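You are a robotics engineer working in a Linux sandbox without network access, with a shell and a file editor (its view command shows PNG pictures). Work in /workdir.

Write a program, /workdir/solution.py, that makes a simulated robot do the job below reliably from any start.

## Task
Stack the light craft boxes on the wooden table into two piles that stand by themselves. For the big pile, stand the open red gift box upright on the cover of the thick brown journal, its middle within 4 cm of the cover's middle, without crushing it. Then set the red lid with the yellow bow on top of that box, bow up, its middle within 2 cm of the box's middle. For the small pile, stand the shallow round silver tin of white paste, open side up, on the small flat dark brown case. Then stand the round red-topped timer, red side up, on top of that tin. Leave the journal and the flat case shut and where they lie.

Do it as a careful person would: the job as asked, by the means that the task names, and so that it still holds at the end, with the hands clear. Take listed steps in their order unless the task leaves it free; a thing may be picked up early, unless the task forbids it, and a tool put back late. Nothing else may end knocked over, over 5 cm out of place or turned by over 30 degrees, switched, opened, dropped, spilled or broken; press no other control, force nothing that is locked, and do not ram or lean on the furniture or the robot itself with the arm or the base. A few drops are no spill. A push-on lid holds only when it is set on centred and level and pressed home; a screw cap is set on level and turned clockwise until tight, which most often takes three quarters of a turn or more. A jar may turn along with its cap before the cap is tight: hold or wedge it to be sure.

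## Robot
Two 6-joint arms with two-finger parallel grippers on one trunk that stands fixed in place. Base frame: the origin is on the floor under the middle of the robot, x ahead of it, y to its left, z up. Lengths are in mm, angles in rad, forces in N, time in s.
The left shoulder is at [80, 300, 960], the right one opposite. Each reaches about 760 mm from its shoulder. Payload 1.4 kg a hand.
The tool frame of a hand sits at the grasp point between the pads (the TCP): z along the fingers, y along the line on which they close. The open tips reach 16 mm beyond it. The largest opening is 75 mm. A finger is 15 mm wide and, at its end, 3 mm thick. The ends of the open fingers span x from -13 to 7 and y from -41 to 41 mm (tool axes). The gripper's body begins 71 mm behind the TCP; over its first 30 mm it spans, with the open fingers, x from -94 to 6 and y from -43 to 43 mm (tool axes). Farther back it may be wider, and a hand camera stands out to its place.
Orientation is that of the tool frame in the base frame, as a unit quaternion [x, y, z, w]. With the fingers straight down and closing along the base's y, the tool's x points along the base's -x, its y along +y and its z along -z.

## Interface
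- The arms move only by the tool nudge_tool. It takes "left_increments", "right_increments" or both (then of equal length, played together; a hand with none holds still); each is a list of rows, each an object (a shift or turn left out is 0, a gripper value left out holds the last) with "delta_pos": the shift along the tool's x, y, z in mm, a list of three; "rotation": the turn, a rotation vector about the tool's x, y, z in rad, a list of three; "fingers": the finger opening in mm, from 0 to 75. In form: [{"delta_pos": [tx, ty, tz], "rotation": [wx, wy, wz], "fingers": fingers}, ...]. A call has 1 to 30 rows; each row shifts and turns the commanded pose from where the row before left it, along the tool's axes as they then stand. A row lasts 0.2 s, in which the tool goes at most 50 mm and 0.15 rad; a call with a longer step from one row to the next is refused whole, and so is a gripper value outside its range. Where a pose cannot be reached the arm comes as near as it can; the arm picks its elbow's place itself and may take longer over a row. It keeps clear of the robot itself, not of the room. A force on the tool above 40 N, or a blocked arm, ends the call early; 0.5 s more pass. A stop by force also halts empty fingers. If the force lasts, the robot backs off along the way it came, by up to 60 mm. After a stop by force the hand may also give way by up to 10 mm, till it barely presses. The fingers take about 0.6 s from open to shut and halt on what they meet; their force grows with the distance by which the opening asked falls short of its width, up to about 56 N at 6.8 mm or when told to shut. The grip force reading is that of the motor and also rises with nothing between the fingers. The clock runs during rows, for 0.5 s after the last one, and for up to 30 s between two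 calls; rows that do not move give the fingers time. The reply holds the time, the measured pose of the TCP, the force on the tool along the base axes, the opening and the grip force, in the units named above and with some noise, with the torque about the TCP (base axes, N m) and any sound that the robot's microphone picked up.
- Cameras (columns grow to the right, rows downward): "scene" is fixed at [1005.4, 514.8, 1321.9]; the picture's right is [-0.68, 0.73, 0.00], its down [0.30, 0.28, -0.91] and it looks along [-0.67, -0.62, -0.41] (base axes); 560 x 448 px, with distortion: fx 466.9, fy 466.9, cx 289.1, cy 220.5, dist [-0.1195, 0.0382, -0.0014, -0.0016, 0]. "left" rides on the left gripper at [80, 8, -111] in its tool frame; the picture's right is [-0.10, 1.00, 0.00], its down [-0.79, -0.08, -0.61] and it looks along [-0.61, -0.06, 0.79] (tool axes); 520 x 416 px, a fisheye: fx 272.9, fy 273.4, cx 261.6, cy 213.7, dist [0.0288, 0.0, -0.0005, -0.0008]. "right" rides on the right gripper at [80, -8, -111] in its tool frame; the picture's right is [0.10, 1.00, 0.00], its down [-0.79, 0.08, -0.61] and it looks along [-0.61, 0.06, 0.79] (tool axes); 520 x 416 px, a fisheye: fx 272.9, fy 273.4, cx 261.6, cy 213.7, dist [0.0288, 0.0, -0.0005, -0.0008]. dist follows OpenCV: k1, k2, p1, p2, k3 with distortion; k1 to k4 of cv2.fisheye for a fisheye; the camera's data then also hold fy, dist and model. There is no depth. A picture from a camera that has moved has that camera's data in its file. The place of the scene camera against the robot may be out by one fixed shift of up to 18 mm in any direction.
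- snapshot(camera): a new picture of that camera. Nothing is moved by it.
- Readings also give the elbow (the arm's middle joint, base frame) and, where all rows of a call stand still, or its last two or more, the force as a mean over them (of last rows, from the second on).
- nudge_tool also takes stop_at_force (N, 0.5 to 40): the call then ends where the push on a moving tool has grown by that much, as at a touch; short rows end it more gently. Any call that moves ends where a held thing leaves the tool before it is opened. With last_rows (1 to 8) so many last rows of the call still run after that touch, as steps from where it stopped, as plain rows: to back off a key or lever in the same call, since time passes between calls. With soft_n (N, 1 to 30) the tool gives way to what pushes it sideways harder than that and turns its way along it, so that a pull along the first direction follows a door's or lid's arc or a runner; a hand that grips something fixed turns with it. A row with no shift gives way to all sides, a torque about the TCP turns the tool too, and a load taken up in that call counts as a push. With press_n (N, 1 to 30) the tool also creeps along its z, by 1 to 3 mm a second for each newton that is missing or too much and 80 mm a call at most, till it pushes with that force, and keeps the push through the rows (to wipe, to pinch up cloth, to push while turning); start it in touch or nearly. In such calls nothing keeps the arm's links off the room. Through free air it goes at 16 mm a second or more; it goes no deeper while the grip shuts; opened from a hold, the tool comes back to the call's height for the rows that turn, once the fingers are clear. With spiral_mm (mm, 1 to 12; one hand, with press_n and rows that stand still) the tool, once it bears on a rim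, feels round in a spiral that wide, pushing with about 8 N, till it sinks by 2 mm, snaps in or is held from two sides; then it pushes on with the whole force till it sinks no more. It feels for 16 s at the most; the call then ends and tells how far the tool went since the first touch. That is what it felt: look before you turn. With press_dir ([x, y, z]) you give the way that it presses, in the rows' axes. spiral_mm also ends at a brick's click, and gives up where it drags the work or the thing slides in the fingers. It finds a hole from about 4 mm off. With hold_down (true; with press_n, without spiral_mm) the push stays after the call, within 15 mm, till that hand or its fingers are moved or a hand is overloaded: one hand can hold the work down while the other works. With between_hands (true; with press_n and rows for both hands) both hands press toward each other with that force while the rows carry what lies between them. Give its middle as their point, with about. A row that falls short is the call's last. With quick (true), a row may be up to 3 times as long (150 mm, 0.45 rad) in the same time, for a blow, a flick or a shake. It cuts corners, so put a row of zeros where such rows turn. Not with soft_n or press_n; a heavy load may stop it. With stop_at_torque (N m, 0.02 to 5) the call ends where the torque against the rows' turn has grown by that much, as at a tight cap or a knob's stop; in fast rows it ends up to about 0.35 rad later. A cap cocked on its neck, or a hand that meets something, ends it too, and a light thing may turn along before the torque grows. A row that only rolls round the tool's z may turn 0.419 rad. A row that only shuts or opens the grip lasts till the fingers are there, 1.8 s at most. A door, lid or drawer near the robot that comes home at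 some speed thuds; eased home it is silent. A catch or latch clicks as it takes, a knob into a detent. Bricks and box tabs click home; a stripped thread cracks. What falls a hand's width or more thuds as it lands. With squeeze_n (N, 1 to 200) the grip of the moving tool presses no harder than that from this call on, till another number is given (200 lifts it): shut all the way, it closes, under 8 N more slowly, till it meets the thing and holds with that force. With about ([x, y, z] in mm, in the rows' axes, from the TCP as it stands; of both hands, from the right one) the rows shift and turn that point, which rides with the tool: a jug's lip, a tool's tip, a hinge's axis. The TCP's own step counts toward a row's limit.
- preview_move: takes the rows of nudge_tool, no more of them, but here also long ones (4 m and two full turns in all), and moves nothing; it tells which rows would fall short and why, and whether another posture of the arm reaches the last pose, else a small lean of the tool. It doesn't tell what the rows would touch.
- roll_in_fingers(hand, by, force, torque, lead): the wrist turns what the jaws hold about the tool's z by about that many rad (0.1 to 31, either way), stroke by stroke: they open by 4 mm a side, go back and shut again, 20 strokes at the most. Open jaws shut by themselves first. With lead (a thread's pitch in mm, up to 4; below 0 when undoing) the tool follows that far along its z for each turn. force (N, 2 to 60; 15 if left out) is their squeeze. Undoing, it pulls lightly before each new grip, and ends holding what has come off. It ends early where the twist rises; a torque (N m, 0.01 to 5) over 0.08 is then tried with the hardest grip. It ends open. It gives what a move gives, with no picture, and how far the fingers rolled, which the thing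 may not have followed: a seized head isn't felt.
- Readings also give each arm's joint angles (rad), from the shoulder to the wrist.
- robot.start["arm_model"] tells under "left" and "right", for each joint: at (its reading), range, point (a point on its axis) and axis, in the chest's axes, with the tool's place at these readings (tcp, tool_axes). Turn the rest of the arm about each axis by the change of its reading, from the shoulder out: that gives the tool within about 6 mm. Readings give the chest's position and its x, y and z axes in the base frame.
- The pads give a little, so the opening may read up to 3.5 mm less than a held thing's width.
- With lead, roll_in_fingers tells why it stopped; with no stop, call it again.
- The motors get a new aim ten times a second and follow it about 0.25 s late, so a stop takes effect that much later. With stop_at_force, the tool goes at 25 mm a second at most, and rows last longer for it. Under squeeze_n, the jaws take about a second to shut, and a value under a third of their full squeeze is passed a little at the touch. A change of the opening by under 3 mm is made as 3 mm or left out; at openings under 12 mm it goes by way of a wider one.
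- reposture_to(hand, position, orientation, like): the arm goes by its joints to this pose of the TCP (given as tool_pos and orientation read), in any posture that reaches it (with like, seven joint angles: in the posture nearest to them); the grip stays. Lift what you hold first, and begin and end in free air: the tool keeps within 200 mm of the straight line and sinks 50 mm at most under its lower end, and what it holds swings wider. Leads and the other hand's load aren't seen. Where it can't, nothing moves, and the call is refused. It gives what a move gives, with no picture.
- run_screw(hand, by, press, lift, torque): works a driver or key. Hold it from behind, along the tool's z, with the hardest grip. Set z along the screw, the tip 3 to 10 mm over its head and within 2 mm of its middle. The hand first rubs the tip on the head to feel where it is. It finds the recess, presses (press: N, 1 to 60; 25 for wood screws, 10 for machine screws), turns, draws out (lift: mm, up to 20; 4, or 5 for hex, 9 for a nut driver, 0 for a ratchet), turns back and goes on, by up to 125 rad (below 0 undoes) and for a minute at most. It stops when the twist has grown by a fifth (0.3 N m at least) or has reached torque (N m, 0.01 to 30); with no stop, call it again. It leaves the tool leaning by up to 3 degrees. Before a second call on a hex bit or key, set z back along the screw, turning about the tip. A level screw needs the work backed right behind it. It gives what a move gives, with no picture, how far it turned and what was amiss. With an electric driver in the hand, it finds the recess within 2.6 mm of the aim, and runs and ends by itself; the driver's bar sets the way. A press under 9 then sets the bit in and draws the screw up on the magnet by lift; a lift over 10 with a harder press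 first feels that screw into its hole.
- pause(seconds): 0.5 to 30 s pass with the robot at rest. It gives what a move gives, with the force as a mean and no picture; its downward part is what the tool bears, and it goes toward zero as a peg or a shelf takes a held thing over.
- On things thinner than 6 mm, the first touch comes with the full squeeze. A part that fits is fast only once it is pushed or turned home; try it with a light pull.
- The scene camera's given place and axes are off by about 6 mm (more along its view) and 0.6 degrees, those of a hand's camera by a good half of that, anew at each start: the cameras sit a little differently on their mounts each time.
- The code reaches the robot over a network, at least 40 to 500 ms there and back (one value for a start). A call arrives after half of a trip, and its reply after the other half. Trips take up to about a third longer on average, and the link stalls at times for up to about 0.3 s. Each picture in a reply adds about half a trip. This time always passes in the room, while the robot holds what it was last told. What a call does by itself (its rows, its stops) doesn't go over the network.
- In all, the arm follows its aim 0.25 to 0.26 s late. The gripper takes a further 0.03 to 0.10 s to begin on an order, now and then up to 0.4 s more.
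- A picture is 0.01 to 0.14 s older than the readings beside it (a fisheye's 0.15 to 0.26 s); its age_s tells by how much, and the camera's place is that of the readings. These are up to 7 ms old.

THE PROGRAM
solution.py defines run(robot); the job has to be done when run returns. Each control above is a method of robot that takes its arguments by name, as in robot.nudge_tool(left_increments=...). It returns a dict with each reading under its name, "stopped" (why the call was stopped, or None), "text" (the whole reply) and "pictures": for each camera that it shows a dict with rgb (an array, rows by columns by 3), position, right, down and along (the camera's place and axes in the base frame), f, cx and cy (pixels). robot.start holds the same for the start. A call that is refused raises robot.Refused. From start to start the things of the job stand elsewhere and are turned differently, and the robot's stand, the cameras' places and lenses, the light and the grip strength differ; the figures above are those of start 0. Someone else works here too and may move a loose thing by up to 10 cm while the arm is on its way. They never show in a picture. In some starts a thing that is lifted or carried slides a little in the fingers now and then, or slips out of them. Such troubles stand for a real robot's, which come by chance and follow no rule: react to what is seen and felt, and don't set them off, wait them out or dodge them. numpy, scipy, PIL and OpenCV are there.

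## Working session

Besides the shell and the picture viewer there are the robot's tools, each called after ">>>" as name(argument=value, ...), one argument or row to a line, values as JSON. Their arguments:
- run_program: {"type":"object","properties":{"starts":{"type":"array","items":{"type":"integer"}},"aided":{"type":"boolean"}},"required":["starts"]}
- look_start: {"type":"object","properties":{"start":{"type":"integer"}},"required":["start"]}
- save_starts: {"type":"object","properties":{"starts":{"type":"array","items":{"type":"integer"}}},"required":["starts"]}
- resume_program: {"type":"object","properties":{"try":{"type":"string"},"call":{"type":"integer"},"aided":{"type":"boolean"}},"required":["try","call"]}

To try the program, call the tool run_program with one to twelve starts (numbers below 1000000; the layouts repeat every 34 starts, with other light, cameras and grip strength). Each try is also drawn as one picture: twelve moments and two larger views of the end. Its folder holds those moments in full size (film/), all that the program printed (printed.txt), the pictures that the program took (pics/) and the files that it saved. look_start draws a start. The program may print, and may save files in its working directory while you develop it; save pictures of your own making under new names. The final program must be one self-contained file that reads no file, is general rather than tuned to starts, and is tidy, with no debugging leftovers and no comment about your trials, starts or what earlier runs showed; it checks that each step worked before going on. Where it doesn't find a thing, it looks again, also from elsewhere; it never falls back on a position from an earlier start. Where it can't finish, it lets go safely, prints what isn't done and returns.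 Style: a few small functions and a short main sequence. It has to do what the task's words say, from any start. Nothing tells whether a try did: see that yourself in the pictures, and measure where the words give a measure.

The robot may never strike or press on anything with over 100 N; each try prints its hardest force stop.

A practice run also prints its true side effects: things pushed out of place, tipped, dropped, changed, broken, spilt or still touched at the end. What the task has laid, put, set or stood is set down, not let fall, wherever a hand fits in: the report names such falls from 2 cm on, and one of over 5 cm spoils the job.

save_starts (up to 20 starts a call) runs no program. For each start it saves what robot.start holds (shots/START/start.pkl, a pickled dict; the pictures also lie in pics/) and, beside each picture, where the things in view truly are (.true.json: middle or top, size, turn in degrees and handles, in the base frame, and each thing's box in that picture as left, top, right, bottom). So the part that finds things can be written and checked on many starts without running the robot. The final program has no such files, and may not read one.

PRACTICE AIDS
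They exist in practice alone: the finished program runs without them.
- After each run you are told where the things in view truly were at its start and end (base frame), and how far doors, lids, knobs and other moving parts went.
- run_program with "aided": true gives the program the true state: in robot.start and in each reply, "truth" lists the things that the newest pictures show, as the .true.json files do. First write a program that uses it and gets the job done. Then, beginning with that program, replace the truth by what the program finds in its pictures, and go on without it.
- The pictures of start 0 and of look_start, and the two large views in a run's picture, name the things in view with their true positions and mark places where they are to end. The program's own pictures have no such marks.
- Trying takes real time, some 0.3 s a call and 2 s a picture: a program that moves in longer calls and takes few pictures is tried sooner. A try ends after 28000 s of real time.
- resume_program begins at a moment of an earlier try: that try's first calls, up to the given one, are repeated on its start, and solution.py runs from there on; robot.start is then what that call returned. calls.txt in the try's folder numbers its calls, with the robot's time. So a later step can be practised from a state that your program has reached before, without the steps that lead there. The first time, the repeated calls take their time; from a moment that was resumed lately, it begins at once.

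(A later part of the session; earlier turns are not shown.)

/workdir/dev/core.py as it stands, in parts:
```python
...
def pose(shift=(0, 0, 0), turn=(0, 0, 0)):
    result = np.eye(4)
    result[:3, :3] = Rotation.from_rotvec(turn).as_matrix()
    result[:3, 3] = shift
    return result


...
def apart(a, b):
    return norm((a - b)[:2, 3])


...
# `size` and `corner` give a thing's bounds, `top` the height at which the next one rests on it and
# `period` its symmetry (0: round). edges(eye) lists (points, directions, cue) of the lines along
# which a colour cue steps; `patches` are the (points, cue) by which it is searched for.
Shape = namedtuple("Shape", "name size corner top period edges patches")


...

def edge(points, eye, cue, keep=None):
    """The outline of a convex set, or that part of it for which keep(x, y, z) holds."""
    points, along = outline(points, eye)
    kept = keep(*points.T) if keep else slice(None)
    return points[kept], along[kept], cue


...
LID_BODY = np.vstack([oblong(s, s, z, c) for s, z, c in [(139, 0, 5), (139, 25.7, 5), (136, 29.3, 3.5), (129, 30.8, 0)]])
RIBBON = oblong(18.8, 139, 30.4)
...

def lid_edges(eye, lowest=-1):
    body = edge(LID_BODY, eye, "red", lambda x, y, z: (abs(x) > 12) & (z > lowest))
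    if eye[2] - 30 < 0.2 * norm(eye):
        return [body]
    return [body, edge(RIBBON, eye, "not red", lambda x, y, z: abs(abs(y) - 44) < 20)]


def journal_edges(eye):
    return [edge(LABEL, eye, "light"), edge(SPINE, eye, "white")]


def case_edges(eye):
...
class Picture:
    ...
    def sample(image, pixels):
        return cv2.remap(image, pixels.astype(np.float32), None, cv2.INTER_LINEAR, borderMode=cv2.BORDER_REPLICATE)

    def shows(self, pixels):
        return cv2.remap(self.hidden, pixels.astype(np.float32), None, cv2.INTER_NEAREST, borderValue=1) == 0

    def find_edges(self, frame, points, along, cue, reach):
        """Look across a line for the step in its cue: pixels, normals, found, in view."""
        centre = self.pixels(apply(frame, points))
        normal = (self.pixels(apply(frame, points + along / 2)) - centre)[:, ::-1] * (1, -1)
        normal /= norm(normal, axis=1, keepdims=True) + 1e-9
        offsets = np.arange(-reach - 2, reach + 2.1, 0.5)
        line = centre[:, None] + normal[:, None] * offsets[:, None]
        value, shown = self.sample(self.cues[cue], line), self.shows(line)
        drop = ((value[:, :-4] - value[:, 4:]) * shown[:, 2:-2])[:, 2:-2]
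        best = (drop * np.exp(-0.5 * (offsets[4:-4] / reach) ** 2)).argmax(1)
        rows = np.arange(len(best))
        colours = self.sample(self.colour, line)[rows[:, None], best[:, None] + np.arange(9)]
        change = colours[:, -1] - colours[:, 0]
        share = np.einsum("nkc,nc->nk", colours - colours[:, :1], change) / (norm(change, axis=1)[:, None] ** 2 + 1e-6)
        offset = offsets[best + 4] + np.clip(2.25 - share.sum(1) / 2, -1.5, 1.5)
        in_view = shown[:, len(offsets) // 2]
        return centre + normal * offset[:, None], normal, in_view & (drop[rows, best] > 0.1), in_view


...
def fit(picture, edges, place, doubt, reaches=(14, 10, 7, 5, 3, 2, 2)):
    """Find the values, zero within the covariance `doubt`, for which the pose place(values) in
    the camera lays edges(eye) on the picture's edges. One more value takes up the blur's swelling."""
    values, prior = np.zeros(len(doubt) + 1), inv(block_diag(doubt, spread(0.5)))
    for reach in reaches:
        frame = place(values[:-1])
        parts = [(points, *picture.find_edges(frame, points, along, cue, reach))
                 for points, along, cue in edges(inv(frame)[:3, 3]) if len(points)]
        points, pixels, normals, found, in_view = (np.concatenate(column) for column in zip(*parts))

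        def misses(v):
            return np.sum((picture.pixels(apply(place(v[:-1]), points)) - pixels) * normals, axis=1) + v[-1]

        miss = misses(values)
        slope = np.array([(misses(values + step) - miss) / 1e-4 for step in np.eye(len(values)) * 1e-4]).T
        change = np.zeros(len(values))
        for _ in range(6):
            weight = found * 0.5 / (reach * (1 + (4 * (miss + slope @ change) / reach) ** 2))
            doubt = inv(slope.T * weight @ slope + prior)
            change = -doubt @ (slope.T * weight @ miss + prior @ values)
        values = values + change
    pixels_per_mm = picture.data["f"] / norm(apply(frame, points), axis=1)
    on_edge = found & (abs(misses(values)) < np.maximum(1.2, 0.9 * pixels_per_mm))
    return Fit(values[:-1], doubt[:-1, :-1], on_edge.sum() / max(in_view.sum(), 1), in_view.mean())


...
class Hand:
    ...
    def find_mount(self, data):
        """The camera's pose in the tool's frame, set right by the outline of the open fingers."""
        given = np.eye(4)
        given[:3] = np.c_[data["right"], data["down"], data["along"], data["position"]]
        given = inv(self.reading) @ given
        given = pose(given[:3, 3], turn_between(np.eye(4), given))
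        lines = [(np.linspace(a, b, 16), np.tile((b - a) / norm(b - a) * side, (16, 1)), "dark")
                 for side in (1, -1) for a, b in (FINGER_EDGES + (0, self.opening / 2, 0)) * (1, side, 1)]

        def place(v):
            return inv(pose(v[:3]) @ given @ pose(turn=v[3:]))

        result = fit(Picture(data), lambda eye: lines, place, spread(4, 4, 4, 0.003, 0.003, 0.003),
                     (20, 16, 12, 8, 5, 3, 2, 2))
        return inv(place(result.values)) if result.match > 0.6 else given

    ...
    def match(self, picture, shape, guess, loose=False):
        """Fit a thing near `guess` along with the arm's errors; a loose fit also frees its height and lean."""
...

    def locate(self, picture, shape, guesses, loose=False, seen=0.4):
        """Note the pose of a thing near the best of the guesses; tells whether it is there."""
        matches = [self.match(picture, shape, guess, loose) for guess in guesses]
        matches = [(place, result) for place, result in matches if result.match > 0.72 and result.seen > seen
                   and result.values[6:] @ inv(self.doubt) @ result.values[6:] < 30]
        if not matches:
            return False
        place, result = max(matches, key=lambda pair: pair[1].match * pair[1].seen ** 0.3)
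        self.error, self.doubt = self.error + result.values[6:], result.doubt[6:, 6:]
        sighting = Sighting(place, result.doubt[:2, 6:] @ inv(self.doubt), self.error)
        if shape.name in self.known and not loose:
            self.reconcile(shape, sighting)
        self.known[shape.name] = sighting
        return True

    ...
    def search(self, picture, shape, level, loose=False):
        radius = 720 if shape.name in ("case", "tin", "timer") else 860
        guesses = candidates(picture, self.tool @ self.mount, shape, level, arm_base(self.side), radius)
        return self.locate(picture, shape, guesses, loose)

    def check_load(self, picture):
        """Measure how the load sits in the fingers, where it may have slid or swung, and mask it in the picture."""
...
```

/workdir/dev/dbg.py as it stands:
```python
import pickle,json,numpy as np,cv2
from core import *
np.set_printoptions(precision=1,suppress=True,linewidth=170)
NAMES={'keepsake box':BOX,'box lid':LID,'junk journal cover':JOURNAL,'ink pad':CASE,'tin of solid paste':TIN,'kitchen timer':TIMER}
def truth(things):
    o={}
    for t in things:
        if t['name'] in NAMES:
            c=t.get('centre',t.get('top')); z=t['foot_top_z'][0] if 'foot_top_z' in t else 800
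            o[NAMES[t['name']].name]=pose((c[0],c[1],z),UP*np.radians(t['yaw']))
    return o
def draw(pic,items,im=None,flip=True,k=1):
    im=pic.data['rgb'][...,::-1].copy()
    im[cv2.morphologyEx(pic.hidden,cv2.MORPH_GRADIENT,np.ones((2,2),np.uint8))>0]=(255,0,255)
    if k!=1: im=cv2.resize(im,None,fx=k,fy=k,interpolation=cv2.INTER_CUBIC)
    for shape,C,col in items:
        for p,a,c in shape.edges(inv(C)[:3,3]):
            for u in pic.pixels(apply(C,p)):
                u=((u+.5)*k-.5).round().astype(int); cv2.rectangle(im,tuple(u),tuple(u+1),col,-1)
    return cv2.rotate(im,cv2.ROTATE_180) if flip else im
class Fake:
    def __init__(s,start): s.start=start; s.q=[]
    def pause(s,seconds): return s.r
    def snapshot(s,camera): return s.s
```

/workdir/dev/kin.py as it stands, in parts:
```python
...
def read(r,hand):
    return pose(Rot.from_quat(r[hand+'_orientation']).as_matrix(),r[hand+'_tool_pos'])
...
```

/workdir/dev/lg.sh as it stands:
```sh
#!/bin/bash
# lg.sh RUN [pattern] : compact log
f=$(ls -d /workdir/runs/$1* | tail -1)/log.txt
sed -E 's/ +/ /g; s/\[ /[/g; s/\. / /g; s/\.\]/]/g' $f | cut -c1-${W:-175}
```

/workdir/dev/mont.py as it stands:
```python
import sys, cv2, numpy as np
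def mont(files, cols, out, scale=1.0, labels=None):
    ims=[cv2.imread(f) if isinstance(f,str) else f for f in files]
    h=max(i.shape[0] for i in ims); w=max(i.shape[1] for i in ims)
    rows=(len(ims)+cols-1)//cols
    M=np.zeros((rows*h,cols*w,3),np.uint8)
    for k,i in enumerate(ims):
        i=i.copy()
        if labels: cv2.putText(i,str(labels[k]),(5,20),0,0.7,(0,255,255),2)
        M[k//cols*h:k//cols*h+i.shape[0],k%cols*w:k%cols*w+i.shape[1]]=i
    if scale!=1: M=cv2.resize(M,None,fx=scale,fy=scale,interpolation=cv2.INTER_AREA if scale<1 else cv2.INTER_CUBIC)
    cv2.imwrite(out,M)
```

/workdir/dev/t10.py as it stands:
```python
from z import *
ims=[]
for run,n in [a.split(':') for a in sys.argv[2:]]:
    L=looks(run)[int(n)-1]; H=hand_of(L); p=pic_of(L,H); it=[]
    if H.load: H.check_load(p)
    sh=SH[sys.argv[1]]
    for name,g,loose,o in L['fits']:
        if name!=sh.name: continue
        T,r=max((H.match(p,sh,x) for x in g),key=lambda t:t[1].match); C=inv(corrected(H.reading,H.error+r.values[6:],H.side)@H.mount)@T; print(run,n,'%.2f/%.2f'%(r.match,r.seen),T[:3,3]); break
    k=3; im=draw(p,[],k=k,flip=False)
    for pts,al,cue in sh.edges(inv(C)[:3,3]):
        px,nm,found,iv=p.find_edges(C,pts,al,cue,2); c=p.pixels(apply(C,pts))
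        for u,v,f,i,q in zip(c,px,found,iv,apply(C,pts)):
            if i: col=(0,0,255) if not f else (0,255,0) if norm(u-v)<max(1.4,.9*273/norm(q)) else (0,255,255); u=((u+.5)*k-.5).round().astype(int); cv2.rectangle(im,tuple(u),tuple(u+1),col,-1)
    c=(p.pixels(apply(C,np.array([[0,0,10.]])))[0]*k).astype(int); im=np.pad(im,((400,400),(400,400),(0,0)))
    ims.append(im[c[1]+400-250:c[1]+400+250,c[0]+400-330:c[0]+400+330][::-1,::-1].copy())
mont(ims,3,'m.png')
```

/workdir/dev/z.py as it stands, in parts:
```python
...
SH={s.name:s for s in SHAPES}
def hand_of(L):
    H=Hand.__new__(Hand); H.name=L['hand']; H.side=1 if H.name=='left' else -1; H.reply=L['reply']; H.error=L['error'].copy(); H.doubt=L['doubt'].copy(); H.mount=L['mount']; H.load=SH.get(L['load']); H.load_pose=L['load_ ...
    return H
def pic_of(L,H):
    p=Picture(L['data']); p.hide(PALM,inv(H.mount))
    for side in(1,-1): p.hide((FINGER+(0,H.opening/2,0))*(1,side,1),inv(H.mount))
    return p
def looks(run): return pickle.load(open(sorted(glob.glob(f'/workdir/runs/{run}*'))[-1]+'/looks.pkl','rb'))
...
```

```bash
cd /workdir/dev; for s in 24 8 27; do echo == $s; ./lg.sh 026_start$s | grep -E -A1 "glide|load lid" | grep -E "glide|lower|load lid|box \[" | cut -c1-140; done; echo; ./lg.sh 026_start31 | sed -n '1,/look 30 /p' | grep -v home | cut -c1-150
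```

```text
== 24
 load lid [-0.1 -0.4 0.1] [-0.3 0.7 -0.1] 1.00/0.96 n1 at [736.1 -116.4 957.6] [-7.7 -5.7 10.4]
 box [763.1 -131.5 837 ] [0 -0 9.8] d [-0.9 -0.1] 0.99/0.52/0 err [0.7 -0.5 0.2 0.5 0.5 3.1]
 glide goal [-11 11 19] at [-11.1 11.7 19 ] [-7.3 -7.3 0.4] lead [3.8 -0 3.4] slack 49
 glide goal [-5 5 13] at [-3.8 4.8 12.6] [-7.5 -7.7 0.6] lead [2.8 0.2 4 ] slack 47
 glide goal [-0 0 8] at [-0.3 1.5 6.9] [-7.6 -7.5 0.8] lead [3.4 -1.1 5.2] slack 44
 glide goal [4 -4 4] at [6.2 -1.8 9.1] [-7.6 -8.2 0.6] lead [2.2 -3.6 0.7] slack 41
 glide goal [5 -5 -12] at [6.7 -6.4 -9.9] [-1.7 -1.9 -0.1] lead [0.7 -2.7 -1.2] slack 21
 lower 8 miss [3.2 0.1 -1.9] lead [-4.4 -1.9 -12.2] call 78
== 8
 load lid [0.5 -0.6 1.6] [-0.1 1.5 0.4] 0.93/0.97 n1 at [702.1 -127 955.9] [-7.2 -5.1 8.3]
 box [733.2 -140.4 837 ] [-0 -0 9.5] d [1.9 1.6] 1.00/0.46/0 err [0.3 0.2 -1.1 1.5 -1.3 2.4]
 glide goal [-11 11 19] at [-7.9 11.6 24 ] [-7.6 -8.2 0.9] lead [3.6 0.4 -0.6] slack 61
 glide goal [-5 5 13] at [-6.7 5.7 9.9] [-7.6 -7 0.5] lead [5 -0.1 2.2] slack 60
 glide goal [0 0 8] at [1.8 0.6 10.2] [-7.4 -7.7 0.4] lead [3.5 -0.9 0.2] slack 56
 glide goal [4 -4 4] at [3.2 -1.5 4 ] [-7.3 -7.2 0.5] lead [4.5 -3 0.1] slack 55
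 glide goal [5 -5 -12] at [7.1 -7.5 -9.1] [-2.3 -2.5 0.2] lead [3.1 -1.5 -2.2] slack 36
 lower 10 miss [6 0.7 -1.6] lead [-8 -1.3 -19.7] call 82
== 27
 load lid [0.1 -0.3 -1.5] [-1.2 0.6 -0.4] 0.97/0.96 n1 at [703 -46.6 961.1] [-7.5 -6.3 20.9]
 box [734.2 -61.6 837 ] [0 -0 19.5] d [-1 -0] 0.99/0.49/0 err [1 0.3 3 1.1 -1.8 5.1]
 glide goal [-11 11 19] at [-12.5 9.9 17 ] [-7.5 -7 0.8] lead [4.8 -1.5 2.5] slack 56
 glide goal [-5 5 13] at [-5.3 5.9 11.7] [-7.6 -7.4 0.4] lead [5.3 -2.5 3.9] slack 53
 glide goal [-0 -0 8] at [2.3 -1.1 13.1] [-7.6 -8.3 0.4] lead [3.5 -2 -0.7] slack 48
 glide goal [4 -4 4] at [3.7 -2.8 3.9] [-7.4 -7.6 0.7] lead [4.1 -2.9 -0.6] slack 47
 glide goal [5 -5 -12] at [7.6 -7.1 -8.8] [-2.3 -2.1 -0.1] lead [1.7 -2.4 -3.5] slack 24
 lower 8 miss [4.2 1.2 -2.3] lead [-5.4 -3.9 -13.4] call 85

look 1 survey right call 4 t7 [297.8 -214 1100 ] w 75.0
 T e box [513, -303] y61 t0 z800 | x lid [508, -121] y93 t0 z800
 lid [508.6 -107.5 800 ] [-0 0 96.3] d S 0.99/1.00/0 0.99/1.00/1 err [0.2 0.1 0.2 0.8 0.5 0.2]
 box [512.8 -287.5 800 ] [-0 -0 65.1] d S 0.98/0.94/4 0.97/0.94/3 err [0.1 -0.3 1.7 1.5 0.7 2.9]
 timer [357.1 250 800 ] [-0 0 0] d S 1.00/1.00/0 1.00/1.00/0 err [-0.1 -0.2 1.8 1.5 0.5 2.8]
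 tin [404.8 58.3 800 ] [0 -0 -0] d S 0.98/1.00/0 0.44/1.00/0 err [-0 -0.2 1.8 1.5 0.4 2.8]
 journal [699.1 -159.3 800 ] [0 -0 -174.8] d S 1.00/1.00/0 0.70/1.00/0 err [-0 -0.2 1.8 1.5 0.5 2.7]
 case [559 186.1 800 ] [0 0 87.3] d S 1.00/1.00/0 1.00/1.00/0 err [-0.1 -0.2 1.8 1.6 0.4 2.6]
look 2 find right call 7 t16 [621.7 -168.4 945.4] w 75.0
 T e box [513, -303] y61 t0 z800 | x lid [508, -121] y93 t0 z800
 journal [706.2 -182.7 800 ] [0 0 -175.5] d [7.2 -23.8] 1.00/1.00/2 err [1 -0.9 1.7 0.5 3.1 2.8]
look 3 find right call 10 t21 [479.1 -288.8 996.3] w 75.0
 T e box [513, -303] y61 t0 z800 | x lid [508, -121] y93 t0 z800
 box [507.4 -300.7 800 ] [-0.1 -0 61.7] d [-4.8 -3.4] 0.90/0.98/1 err [1.1 -0.8 1.9 0.5 3.3 2.6]
PICK box tilt 55 heading -28 bearing -0
look 4 pick_up right call 13 t27 [472.3 -207.8 946.7] w 75.0
 T e box [513, -303] y61 t0 z800 | x lid [508, -121] y93 t0 z800
 box [510 -296.9 800 ] [-0.1 -0 61.9] d [2.6 3.8] 1.00/0.72/1 err [0.8 -0.3 1.3 0.6 3.6 4.2]
look 5 pick_up right call 17 t33 [526.4 -232.8 889.3] w 75.0
 T e box [513, -303] y61 t0 z800 | x lid [508, -121] y93 t0 z800
 box [510.2 -298.2 800 ] [-0.1 0 61.6] d [0.2 -1.3] 1.00/0.43/0 err [0.8 -0.4 1.3 0.6 3.7 4 ]
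 grip (0, 12) 2.6 14.4 call 22
look 6 sight right call 27 t47 [493.5 -291 1019.7] w 2.6
 T e box [490, -359] y78 t8 z918 | x lid [508, -121] y93 t0 z800
 load box [0.1 0.3 -0.2] [0.1 -0.1 0.3] 1.00/0.39 n1 at [482.3 -353.8 929.5] [0.2 7.9 -12.4]
 journal [707 -183 800] [0 0 -178.6] d [1.4 -1 ] 1.00/1.00/0 err [0.7 -0 1.2 0.6 3.6 4.1]
look 7 put_box right call 30 t54 [681.7 -118.9 947.1] w 2.6
 T e box [703, -186] y92 t2 z849 | x lid [508, -121] y93 t0 z800
 load box [3 -0 2.5] [-0.2 -1.5 0.3] 1.00/0.40 n1 at [700.9 -181 853.8] [0.8 -1.1 2.1]
 lower 9 miss [6.9 1.9 2.5] lead [-5.8 -4.2 -12.2] call 40
look 8 find right call 46 t73 [605.7 -194.2 992.2] w 74.8
 T e box [714, -187] y92 t0 z837 | x lid [508, -121] y93 t0 z800
 box [710.9 -182.4 837 ] [0 -0 2.3] d [8.8 1.5] 1.00/1.00/0 err [0.7 -0.1 1.4 0.5 3.5 4.5]
look 9 find right call 49 t78 [467.8 -125.5 959.4] w 74.8
 T e box [714, -187] y92 t0 z837 | x lid [508, -121] y93 t0 z800
 lid [501.2 -114.7 800 ] [0 -0 93] d [0 1.3] 1.00/1.00/0 err [0.7 -0.1 1.3 0.5 3.4 3.8]
PICK lid tilt 25 heading 93 bearing 23
look 10 pick_up right call 52 t84 [502.6 -144.1 910.8] w 74.8
 T e box [714, -187] y92 t0 z837 | x lid [508, -121] y93 t0 z800
 lid [502.1 -116.2 800 ] [0 -0 92.9] d [0.9 -1.5] 0.97/0.98/0 err [0.6 -0.1 1.3 0.4 3.4 3.6]
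look 11 pick_up right call 56 t90 [501 -116.7 848.4] w 74.8
 T e box [714, -187] y92 t0 z837 | x lid [508, -121] y93 t0 z800
 lid [501.3 -114.9 800 ] [0 -0 93.1] d [-0.9 1.3] 0.88/0.80/0 err [0.6 -0.1 1.3 0.3 3.4 3.5]
 grip (0, 15) 17.4 16.6 call 60
 !! 62 stopped in row 4 (right hand): the held thing left the tool; the commanded pose is now the measured one stopped in row 4 (right hand): the held
PRINT Trying again: the right hand has lost its load.
look 12 find right call 68 t110 [468.2 -123.5 948.2] w 75.0
 T e box [714, -187] y92 t0 z837 | x lid [502, -115] y91 t0 z800
 lid [496.7 -110 800 ] [0 -0 91.5] d [-4.6 4.9] 1.00/1.00/0 err [0.6 -0.1 1.2 0.2 3.4 3 ]
look 13 find right call 71 t115 [614.8 -196.3 1005.3] w 75.0
 T e box [714, -187] y92 t0 z837 | x lid [502, -115] y91 t0 z800
 box [712.3 -183.9 837 ] [0 -0.1 2.5] d [-0.2 -0.4] 1.00/1.00/1 err [0.6 -0.1 1.3 0.3 3.4 4.1]
PICK lid tilt 60 heading 91 bearing 24
look 14 pick_up right call 74 t123 [503.3 -165.7 909.1] w 75.0
 T e box [714, -187] y92 t0 z837 | x lid [502, -115] y91 t0 z800
 lid NONE 9 [495.4 -110.4 800.1] 0.72/0.85/0
PRINT Trying again: the lid is no longer where it was.
look 15 find right call 80 t135 [463.6 -118.9 957.6] w 75.0
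 T e box [714, -187] y92 t0 z837 | x lid [502, -115] y91 t0 z800
 lid [496.9 -109.9 800.1] [0.1 -0 91.5] d [-0.2 -0.2] 0.99/1.00/0 err [0.6 -0.1 1.2 0.2 3.4 3.2]
look 16 find right call 83 t140 [613.1 -196.8 1005.6] w 75.0
 T e box [714, -187] y92 t0 z837 | x lid [502, -115] y91 t0 z800
 box [712.3 -183.8 836.9] [0 -0.1 2.3] d [-0 0.5] 1.00/1.00/0 err [0.6 -0.1 1.3 0.2 3.4 4.1]
PICK lid tilt 60 heading 91 bearing 24
look 17 pick_up right call 86 t148 [503.7 -166.1 908.5] w 75.0
 T e box [714, -187] y92 t0 z837 | x lid [502, -115] y91 t0 z800
 lid NONE 9 [495.2 -110.1 800.1] 0.71/0.86/0
PRINT Trying again: the lid is no longer where it was.
look 18 find right call 92 t160 [463.8 -118.5 957.4] w 75.0
 T e box [714, -187] y92 t0 z837 | x lid [502, -115] y91 t0 z800
 lid [497.1 -110.4 800.1] [0.1 -0 91.5] d [1 -0.2] 1.00/1.00/0 err [0.6 -0.1 1.2 0.2 3.4 3.4]
look 19 find right call 95 t165 [614.9 -195.4 1005.3] w 75.0
 T e box [714, -187] y92 t0 z837 | x lid [502, -115] y91 t0 z800
 box [712.1 -184.2 836.9] [0 -0.1 2.3] d [-0.5 -0.2] 1.00/1.00/0 err [0.6 -0.1 1.3 0.2 3.4 4.3]
PICK lid tilt 60 heading 91 bearing 23
look 20 pick_up right call 98 t173 [502.5 -165.2 907.5] w 75.0
 T e box [714, -187] y92 t0 z837 | x lid [502, -115] y91 t0 z800
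 lid NONE 9 [494.9 -110.6 800.1] 0.72/0.85/0
PRINT Trying again: the lid is no longer where it was.
look 21 find right call 104 t185 [463.8 -119.9 955.9] w 75.0
 T e box [714, -187] y92 t0 z837 | x lid [502, -115] y91 t0 z800
 lid [497 -110.3 800.1] [0.1 -0 91.5] d [0.2 0.1] 1.00/1.00/0 err [0.6 -0.1 1.2 0.2 3.4 3.5]
look 22 find right call 107 t190 [614.4 -194.8 1005.9] w 75.0
 T e box [714, -187] y92 t0 z837 | x lid [502, -115] y91 t0 z800
 box [712.1 -184.5 836.9] [0 -0.1 2.3] d [-0 -0] 1.00/1.00/0 err [0.6 -0 1.3 0.2 3.4 4.4]
PICK lid tilt 60 heading 91 bearing 23
look 23 pick_up right call 110 t198 [502.5 -166 906.3] w 75.0
 T e box [714, -187] y92 t0 z837 | x lid [502, -115] y91 t0 z800
 lid [494.7 -110.3 800.1] [0.1 -0 90.7] d [-1.5 0.3] 0.75/0.87/0 err [0.6 -0.1 1.4 0.2 3.4 3.8]
look 24 pick_up right call 114 t204 [498.5 -136.8 849.2] w 75.0
 T e box [714, -187] y92 t0 z837 | x lid [502, -115] y91 t0 z800
 lid [494.4 -108.2 800.1] [0.1 -0 91.5] d [-0.3 2.1] 0.74/0.97/0 err [0.6 -0.1 1.3 0.2 3.3 4 ]
 grip (0, 15) 16.5 14.5 call 118
look 25 sight right call 124 t223 [655.5 -162.2 998 ] w 16.5
 T e box [714, -187] y92 t0 z837 | x lid [684, -164] y1 t10 z937
 load lid [-1.1 0.3 0.6] [0.6 -0.4 0.4] 0.92/0.96 n1 at [687 -164.6 955.3] [-7.6 -6.6 1.8]
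 box [710.8 -183.3 836.9] [0 -0.1 3.4] d [-2.2 0.9] 1.00/0.49/1 err [0.6 0.2 1.3 0.3 3.3 3.8]
 glide goal [-11 11 19] at [-10.1 11.2 20.5] [-7.5 -7.8 0.4] lead [4.2 -0.8 5.6] slack 85
 glide goal [-5 5 13] at [-4.9 5.5 12.4] [-7.4 -7.6 0.4] lead [4.4 -1.2 6.4] slack 83
 glide goal [-0 -0 8] at [2.2 0.5 12.2] [-7.4 -7.8 0.7] lead [2.7 -1.5 2.5] slack 78
 glide goal [4 -4 4] at [3.1 -2.4 3.9] [-7.4 -7.2 0.9] lead [3.5 -2.8 2.5] slack 78
 glide goal [5 -5 -12] at [7.3 -6.6 -10.8] [-2 -2.3 0 ] lead [2 -1.8 1.8] slack 61
 lower 12 miss [5.5 0.9 -2.6] lead [-8.6 -2.3 -23.7] call 141
look 26 find right call 147 t250 [619.7 -198.9 1029.4] w 75.0
 T e box [722, -190] y93 t0 z837 | x lid [723, -189] y2 t0 z908
 lid [719.6 -183.3 907.9] [0 -0.1 2.5] d [4.8 3.8] 0.94/1.00/1 err [0.4 0.1 1.2 0.3 3.4 3.4]
look 27 survey left call 150 t256 [298.9 215.1 1098.6] w 75.0
 T paste [429, 47] y106 t0 z800 | timer [393, 238] y38 t0 z800
 lid NONE 10 [730.6 -235.3 800 ] 0.25/0.66/1 0.18/0.72/1
 box NONE 10 [580.6 381.8 800 ] 0.32/0.81/0 0.27/1.00/0
 timer [386.3 227.7 800 ] [-0 0 0] d S 0.96/1.00/0 0.94/1.00/1 err [-0.4 -0.2 0.1 0.1 0.1 0.2]
 tin [435.8 39 800 ] [-0 -0 0] d S 1.00/1.00/0 0.72/1.00/0 err [-0 -0.1 0.1 0.6 0.5 0.3]
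 journal [647.5 376.2 800 ] [-0 0 5.3] d S 0.76/1.00/1 0.75/1.00/0 err [0.2 -0.1 -0.3 -0.2 1.3 -0 ]
 case [583.5 159.1 800 ] [0 0 87.3] d S 0.99/1.00/0 0.99/1.00/0 err [0.2 -0.1 -0.2 -0.1 1.4 0 ]
look 28 find left call 153 t264 [521.8 169.5 932.5] w 75.0
 T paste [429, 47] y106 t0 z800 | timer [393, 238] y38 t0 z800
 case [592 164.5 800 ] [0 0 86.3] d [8.5 5.4] 0.95/1.00/0 err [0.3 -0.1 -0.5 0.6 1 0.9]
look 29 find left call 156 t269 [405.2 55.5 939.3] w 75.0
 T paste [429, 47] y106 t0 z800 | timer [393, 238] y38 t0 z800
 tin [427.1 48.5 800 ] [-0 0 0] d [-12.1 11.3] 0.96/1.00/0 err [0.2 -0.2 0.1 1.1 2.5 0.6]
PICK tin tilt 30 heading -30 bearing -34
look 30 pick_up left call 159 t274 [392.2 66.9 873.9] w 75.0
```

```bash
cd /workdir/dev; for s in 31 27; do echo == $s; ./lg.sh 026_start$s | grep -B9 -A6 "left hand has lost" | grep -v home | cut -c1-150; done; python3 t10.py lid 026_start31:14 026_start31:24 026_start31:11
```

```text
== 31
 tin [429.6 49 800 ] [-0 0 -0] d [2.5 0.5] 0.96/1.00/0 err [0.1 0.1 -0.2 1.3 2.7 1.5]
look 31 pick_up left call 163 t280 [394 68.1 825.8] w 75.0
 T paste [429, 47] y106 t0 z800 | timer [393, 238] y38 t0 z800
 tin [432.7 50.9 800 ] [-0 0 -0] d [3.1 1.9] 0.94/1.00/0 err [0.1 0.1 -0.3 1.4 2.9 1.6]
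 grip (0, 16) 71.7 14.9 call 168
 !! 170 stopped in row 3 (left hand): the held thing left the tool; the commanded pose is now the measured one stopped in row 3 (left hand): the held 
PRINT Trying again: the left hand has lost its load.
look 32 find left call 176 t297 [401.3 68.4 949.9] w 75.0
 T paste [431, 50] y104 t0 z800 | timer [393, 238] y38 t0 z800
 tin [432.3 53.2 800 ] [-0 -0 -30] d [-0.4 2.4] 1.00/1.00/0 err [0.1 0 -0.2 1.5 3 1.7]
look 33 find left call 179 t302 [533.1 180.9 936.2] w 75.0
 T paste [431, 50] y104 t0 z800 | timer [393, 238] y38 t0 z800
 case [593.5 170.9 800 ] [0 0 84.3] d [0.4 0.2] 1.00/1.00/0 err [0.2 0 -0.3 1.6 3 1.5]
== 27
 tin [447.3 211 800 ] [-0 -0 0] d [-4.2 -0.8] 0.79/1.00/1 err [1.9 -0.2 1 -0.7 -0.3 2 ]
look 18 pick_up left call 107 t176 [409.2 220.7 826.6] w 74.9
 T paste [450, 216] y-5 t0 z800 | timer [617, 224] y-121 t0 z800
 tin [442.8 209.5 800 ] [-0 -0 0] d [-4.5 -1.6] 0.90/1.00/0 err [1.9 -0.2 1.3 -0.7 -0.5 3.2]
 grip (0, 16) 71.4 13.7 call 111
 !! 114 stopped in row 8 (left hand): the held thing left the tool; the commanded pose is now the measured one stopped in row 8 (left hand): the held 
PRINT Trying again: the left hand has lost its load.
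look 19 find left call 120 t195 [410.4 208.9 943.3] w 74.9
 T paste [511, 162] y-8 t0 z800 | timer [617, 224] y-121 t0 z800
 tin NONE 9 [432 197.8 800 ] 0.27/1.00/0
 tin [505.7 156.1 800 ] [-0 -0 -0] d S 0.95/1.00/0 0.67/0.74/0 err [2 -0.2 1.4 -0.7 -0.6 3.4]
look 20 find left call 123 t200 [454.6 149.2 973.1] w 74.9
 T paste [511, 162] y-8 t0 z800 | timer [617, 224] y-121 t0 z800
026_start31 14 0.72/0.85 [ 495.4 -110.4  800.1]
026_start31 24 0.74/0.97 [ 494.4 -108.2  800.1]
026_start31 11 0.88/0.80 [ 501.3 -115.   800. ]
```

View /workdir/dev/m.png

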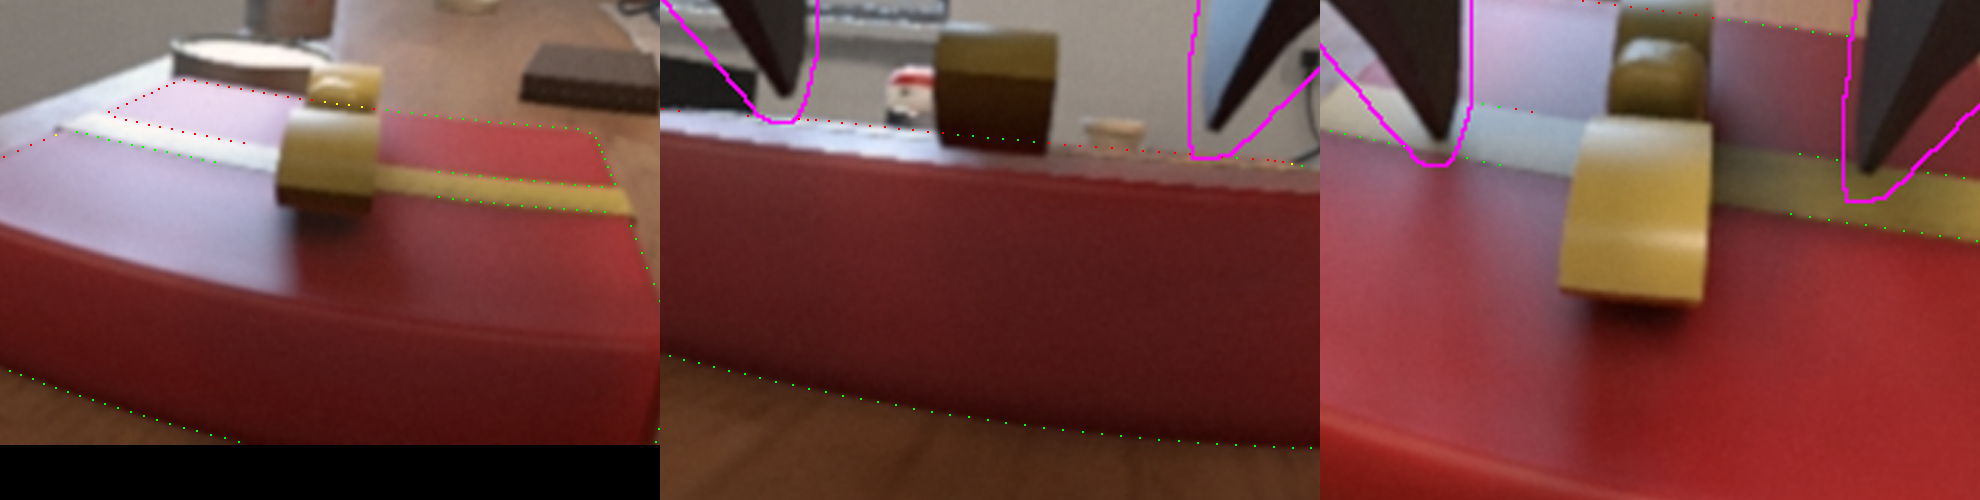

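```bash
cd /workdir/dev; python3 t10.py tin 026_start27:17 022_start13:24 022_start13:26; for k in lid box tin timer journal case; do echo $k $(cat ../runs/02[26]*/log.txt | grep -E "^ +$k \[" | grep -oE " (S|[-0-9. ]+\]) [01]\.[0-9]{2}/" | grep -oE "[01]\.[0-9]{2}/" | tr -d / | sort -n | head -8); done; for k in lid box tin timer; do echo load $k $(cat ../runs/02[26]*/log.txt | grep -E "^ +load $k " | grep -oE " [01]\.[0-9]{2}/" | tr -d / | sort -n | head -8); done
```

```text
026_start27 17 0.79/1.00 [446.5 211.5 800. ]
022_start13 24 0.76/1.00 [428.5 -12.3 800. ]
022_start13 26 0.87/1.00 [418.5  -9.8 800. ]
lid
box
tin
timer
journal
case
load lid 0.85 0.92 0.93 0.93 0.96 0.97 0.97 0.97
load box 0.89 0.91 0.93 0.93 0.99 0.99 0.99 1.00
load tin 0.82 0.86 0.86 0.86 0.96 1.00 1.00 1.00
load timer 1.00 1.00 1.00 1.00 1.00 1.00 1.00 1.00
```

View /workdir/dev/m.png

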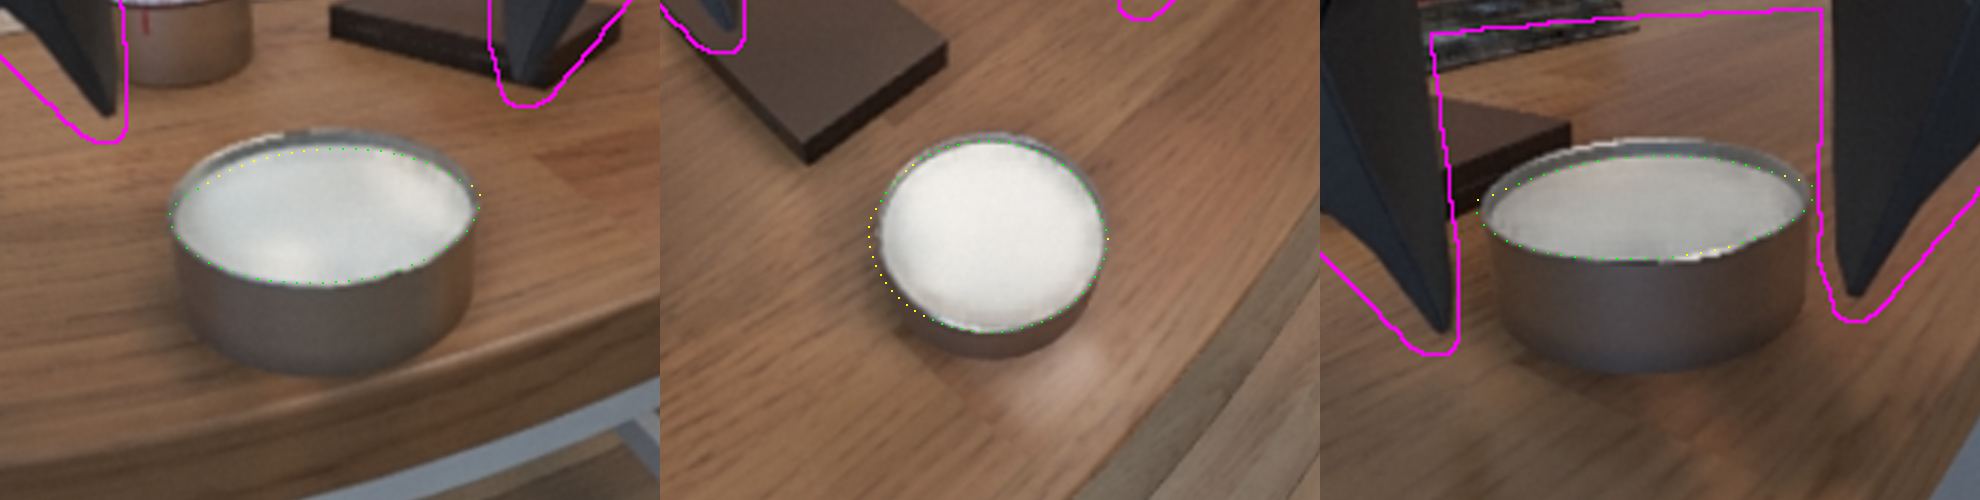

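```bash
cd /workdir/dev; python3 - <<'E'
s=open('core.py').read()
def rep(a,b,n=1):
    global s
    assert s.count(a)==n,(s.count(a),a); s=s.replace(a,b)
rep('''# `period` its symmetry (0: round). edges(eye) lists (points, directions, cue) of the lines along
# which a colour cue steps; `patches` are the (points, cue) by which it is searched for.
Shape = namedtuple("Shape", "name size corner top period edges patches")
''','''# `period` its symmetry (0: round). edges(eye) lists the lines along which a colour cue steps as seen
# from `eye`, and `patches` are the (points, cue) by which it is searched for.
Shape = namedtuple("Shape", "name size corner top period edges patches")
# A `faint` line counts only where it shows.
Line = namedtuple("Line", "points along cue faint", defaults=[False])
''')
rep('''def edge(points, eye, cue, keep=None):''','''def edge(points, eye, cue, keep=None, faint=False):''')
rep('return points[kept], along[kept], cue','return Line(points[kept], along[kept], cue, faint)')
a=s.index('def lid_edges('); b=s.index('def journal_edges(')
s=s[:a]+'''def lid_edges(eye, lowest=-1):
    """Seen from close by and low down, the glossy top may be lost in glare."""
    close = norm(eye) < 230
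    lines = [edge(LID_BODY, eye, "red", lambda x, y, z: (abs(x) > 12) & (z > lowest) & (z < 25)),
             edge(LID_BODY, eye, "red", lambda x, y, z: (abs(x) > 12) & (z >= 25), close)]
    if eye[2] - 30 > 0.2 * norm(eye):
        lines.append(edge(RIBBON, eye, "not red", lambda x, y, z: abs(abs(y) - 44) < 20, close))
    return lines


'''+s[b:]
rep('''    def find_edges(self, frame, points, along, cue, reach):
        """Look across a line for the step in its cue: pixels, normals, found, in view."""
''','''    def find_edges(self, frame, line, reach):
        """Look across a line for the step in its cue: pixels, normals, found, in view."""
        points, along, cue, faint = line
''')
rep('''        line = centre[:, None] + normal[:, None] * offsets[:, None]
        value, shown = self.sample(self.cues[cue], line), self.shows(line)''','''        across = centre[:, None] + normal[:, None] * offsets[:, None]
        value, shown = self.sample(self.cues[cue], across), self.shows(across)''')
rep('self.sample(self.colour, line)','self.sample(self.colour, across)')
rep('''        return centre + normal * offset[:, None], normal, in_view & (drop[rows, best] > 0.1), in_view''',
'''        found = in_view & (drop[rows, best] > 0.1)
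        return centre + normal * offset[:, None], normal, found, found if faint else in_view''')
rep('''        parts = [(points, *picture.find_edges(frame, points, along, cue, reach))
                 for points, along, cue in edges(inv(frame)[:3, 3]) if len(points)]''',
'''        parts = [(line.points, *picture.find_edges(frame, line, reach))
                 for line in edges(inv(frame)[:3, 3]) if len(line.points)]''')
rep('np.maximum(1.2, 0.9 * pixels_per_mm)','np.maximum(1.2, 1.3 * pixels_per_mm)')
rep('lines = [(np.linspace(a, b, 16)','lines = [Line(np.linspace(a, b, 16)')
rep('def locate(self, picture, shape, guesses, loose=False, seen=0.4):','def locate(self, picture, shape, guesses, loose=False, seen=0.4, least=0.72):')
rep('result.match > 0.72 and','result.match > least and')
rep('return self.locate(picture, shape, guesses, loose)','return self.locate(picture, shape, guesses, loose, least=0.82)')
open('core.py','w').write(s)
d=open('dbg.py').read().replace('for p,a,c in shape','for p,a,c,_ in shape'); open('dbg.py','w').write(d)
d=open('t10.py').read().replace('for pts,al,cue in sh.edges(inv(C)[:3,3]):','for ln in sh.edges(inv(C)[:3,3]):\n        pts=ln.points\n        if not len(pts): continue').replace('p.find_edges(C,pts,al,cue,2)','p.find_edges(C,ln,2)').replace('.9*273','1.3*273'); open('t10.py','w').write(d)
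E
cat > t14.py <<'E'
# refit all accepted fits in recorded runs; list lowest matches, and matches from wrong (shifted) starts
from z import *
import glob,os,collections
from multiprocessing import Pool
J=[(d.split('/')[-1],L) for d in sorted(glob.glob('/workdir/runs/0*')) if os.path.exists(d+'/looks.pkl') and d.split('/')[-1][:3] in sys.argv[1].split(',') for L in pickle.load(open(d+'/looks.pkl','rb'))]
def job(a):
    run,L=a; H=hand_of(L); p=pic_of(L,H); out=[]
    if H.load:
        try: H.check_load(p)
        except Trouble: out.append(('load','fail',run,L['n'],0,0,0))
    for name,g,loose,o in L['fits']:
        if o is None: continue
        T,r=max((H.match(p,SH[name],pose((x,y,0))@o,loose) for x,y in((0,0),(8,0),(-8,0))),key=lambda t:t[1].match); f=0
        if L['tag']!='survey':
            for x,y in((55,0),(0,55),(-55,0),(0,-55)):
                T2,r2=H.match(p,SH[name],pose((x,y,0))@o,loose)
                if apart(T2,T)>8 and r2.seen>.15: f=max(f,r2.match)
        out.append((name,L['tag'],run,L['n'],r.match,r.seen,f))
    return out
R=collections.defaultdict(list)
for o in Pool(2).map(job,J):
    for x in o: R[x[:2]].append(x[2:])
for k in sorted(R):
    v=R[k]; print(k,len(v),'low',' '.join('%.2f/%.2f(%s:%d)'%(x[2],x[3],x[0][1:3]+x[0][8:],x[1]) for x in sorted(v,key=lambda x:x[2])[:3]),'| false',' '.join('%.2f(%s:%d)'%(x[4],x[0][1:3]+x[0][8:],x[1]) for x in sorted(v,key=lambda x:-x[4])[:2] if x[4]))
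E
time OMP_NUM_THREADS=1 python3 t14.py 017,022,026
```

```text
('box', 'find') 46 low 0.91/1.00(22t29:4) 0.93/0.97(22t24:3) 0.94/0.96(26t24:3) | false 0.53(26t24:8) 0.43(22t24:5)
('box', 'note_things') 3 low 0.86/0.91(17t1:1) 0.88/0.91(17t3:1) 0.98/1.00(17t2:1) | false 0.98(17t2:1) 0.88(17t3:1)
('box', 'pick_up') 39 low 0.95/0.49(17t1:5) 0.97/0.96(22t31:4) 0.97/0.64(22t24:7) | false 1.00(17t2:9) 1.00(22t24:4)
('box', 'sight') 15 low 0.97/0.53(22t24:18) 0.98/0.52(22t24:15) 0.98/0.55(17t1:22) | false 0.71(22t13:18) 0.69(17t2:20)
('box', 'survey') 10 low 0.83/0.87(22t13:1) 0.89/1.00(22t29:1) 0.93/0.93(26t27:1) | false 
('case', 'find') 15 low 0.91/1.00(26t8:15) 0.95/1.00(22t26:15) 0.95/1.00(26t31:28) | false 0.51(22t24:21) 0.50(26t24:15)
('case', 'note_things') 6 low 1.00/1.00(17t1:1) 1.00/1.00(17t1:24) 1.00/0.85(17t2:1) | false 1.00(17t1:1) 1.00(17t2:1)
('case', 'seek') 1 low 0.99/0.84(22t13:22) | false 0.99(22t13:22)
('case', 'sight') 12 low 0.80/0.73(26t8:19) 0.89/0.77(17t3:20) 0.97/0.68(26t24:19) | false 0.52(26t8:19) 0.52(22t29:25)
('case', 'survey') 19 low 0.30/1.00(22t27:1) 0.36/1.00(26t27:1) 0.38/0.72(22t13:20) | false 
('journal', 'find') 15 low 0.80/1.00(22t27:2) 0.81/1.00(26t27:2) 0.87/1.00(26t24:2) | false 0.68(17t1:2) 0.66(26t27:2)
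('journal', 'note_things') 3 low 0.81/1.00(17t3:1) 0.82/1.00(17t2:1) 1.00/1.00(17t1:1) | false 1.00(17t1:1) 0.86(17t2:1)
('journal', 'sight') 14 low 0.94/1.00(26t24:6) 0.94/1.00(26t27:6) 0.94/1.00(22t27:6) | false 0.74(22t29:7) 0.74(22t29:12)
('journal', 'survey') 13 low 0.38/1.00(26t27:1) 0.41/1.00(22t27:1) 0.49/1.00(22t26:14) | false 
('lid', 'find') 33 low 0.91/1.00(26t27:13) 0.92/1.00(26t8:13) 0.92/1.00(22t24:19) | false 0.92(17t2:21) 0.92(22t13:19)
('lid', 'note_things') 3 low 0.97/1.00(17t2:1) 1.00/1.00(17t1:1) 1.00/1.00(17t3:1) | false 1.00(17t1:1) 0.96(17t2:1)
('lid', 'pick_up') 31 low 0.94/0.99(26t27:11) 0.94/0.90(22t31:10) 0.94/0.86(17t3:12) | false 1.00(22t13:12) 1.00(22t26:11)
('lid', 'survey') 10 low 0.97/1.00(26t8:1) 0.98/0.97(22t27:1) 0.99/1.00(22t31:1) | false 
('timer', 'find') 25 low 0.95/1.00(22t26:27) 0.95/1.00(22t24:33) 0.95/1.00(22t27:31) | false 0.26(22t27:36) 0.21(26t27:32)
('timer', 'note_things') 6 low 0.97/1.00(17t2:22) 0.98/1.00(17t1:24) 0.99/1.00(17t3:15) | false 1.00(17t1:1) 1.00(17t2:1)
('timer', 'pick_up') 26 low 0.92/1.00(17t3:26) 0.92/1.00(26t31:41) 0.92/1.00(26t8:24) | false 0.71(26t27:29) 0.58(26t24:24)
('timer', 'survey') 17 low 0.96/1.00(26t31:27) 0.98/1.00(22t26:14) 0.99/1.00(22t13:20) | false 
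('tin', 'find') 31 low 0.81/1.00(22t13:24) 0.94/1.00(26t27:16) 0.97/1.00(26t27:19) | false 0.29(22t27:30) 0.28(26t27:19)
('tin', 'note_things') 6 low 0.95/1.00(17t2:1) 0.97/1.00(17t3:1) 0.98/1.00(17t1:1) | false 1.00(17t1:1) 1.00(17t1:24)
('tin', 'pick_up') 30 low 0.86/1.00(26t27:17) 0.92/1.00(22t29:24) 0.94/1.00(17t1:28) | false 0.66(22t27:27) 0.60(26t27:18)
('tin', 'sight') 12 low 0.92/0.64(26t8:25) 0.95/0.66(22t29:31) 0.95/0.71(22t13:38) | false 0.40(26t27:30) 0.32(22t13:38)
('tin', 'survey') 19 low 0.94/1.00(22t13:1) 0.95/1.00(26t8:1) 0.97/1.00(26t24:1) | false 
real	0m46.358s
user	1m27.708s
sys	0m2.149s
```

```bash
cd /workdir/dev; python3 - <<'E'
from z import *
for run,n in(('022_start13',12),('022_start26',11),('017_start2',9),('022_start24',4),('022_start29',7),('017_start2',21)):
    L=looks(run)[n-1]; H=hand_of(L); p=pic_of(L,H)
    if H.load: H.check_load(p)
    name,g,loose,o=L['fits'][0]; t=''
    for x,y in((0,0),(55,0),(0,55),(-55,0),(0,-55)):
        T,r=H.match(p,SH[name],pose((x,y,0))@o); t+=' | %.2f/%.2f %s %.0f'%(r.match,r.seen,(T-o)[:2,3].round(),r.values[6:]@inv(H.doubt)@r.values[6:])
    print(run,n,name,t)
E
python3 t10.py journal 022_start27:2 026_start24:2 022_start29:7
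```

```text
022_start13 12 lid  | 1.00/0.73 [0. 0.] 0 | 0.68/0.35 [52.  2.] 0 | 0.18/0.42 [-2. 34.] 0 | 0.66/0.42 [-42.  -2.] 0 | 1.00/0.24 [  2. -60.] 0
022_start26 11 lid  | 0.99/0.83 [-0. -0.] 0 | 0.58/0.86 [38. -2.] 1 | 0.82/0.90 [3. 6.] 2 | 0.43/0.87 [-43.  14.] 2 | 1.00/0.27 [ -2. -80.] 3
017_start2 9 box  | 1.00/0.42 [-5.  2.] 0 | 0.21/0.98 [28. 10.] 2 | 0.20/0.58 [ 2. 56.] 0 | 1.00/0.35 [-30.  12.] 1 | 0.21/0.48 [-13. -51.] 0
022_start24 4 box  | 1.00/0.32 [-12.   3.] 0 | 1.00/0.36 [ 5. -1.] 3 | 0.66/0.41 [-11.  60.] 0 | 0.82/0.25 [-54.   8.] 0 | 0.39/0.33 [-10. -37.] 1
022_start29 7 journal  | 0.98/1.00 [3. 0.] 0 | 0.22/1.00 [50.  4.] 0 | 0.69/1.00 [ 4. 33.] 0 | 0.17/1.00 [-46.   7.] 0 | 0.74/0.92 [  7. -33.] 0
017_start2 21 lid  | 0.95/1.00 [0. 0.] 0 | 0.27/1.00 [66.  4.] 0 | 0.24/1.00 [-5. 49.] 0 | 0.92/0.49 [-77.  -9.] 0 | 0.30/1.00 [  3. -34.] 0
022_start27 2 0.80/1.00 [767.9 -55.5 800. ]
026_start24 2 0.87/1.00 [ 782.6 -126.3  800. ]
022_start29 7 0.98/1.00 [ 715.5 -156.3  800. ]
```

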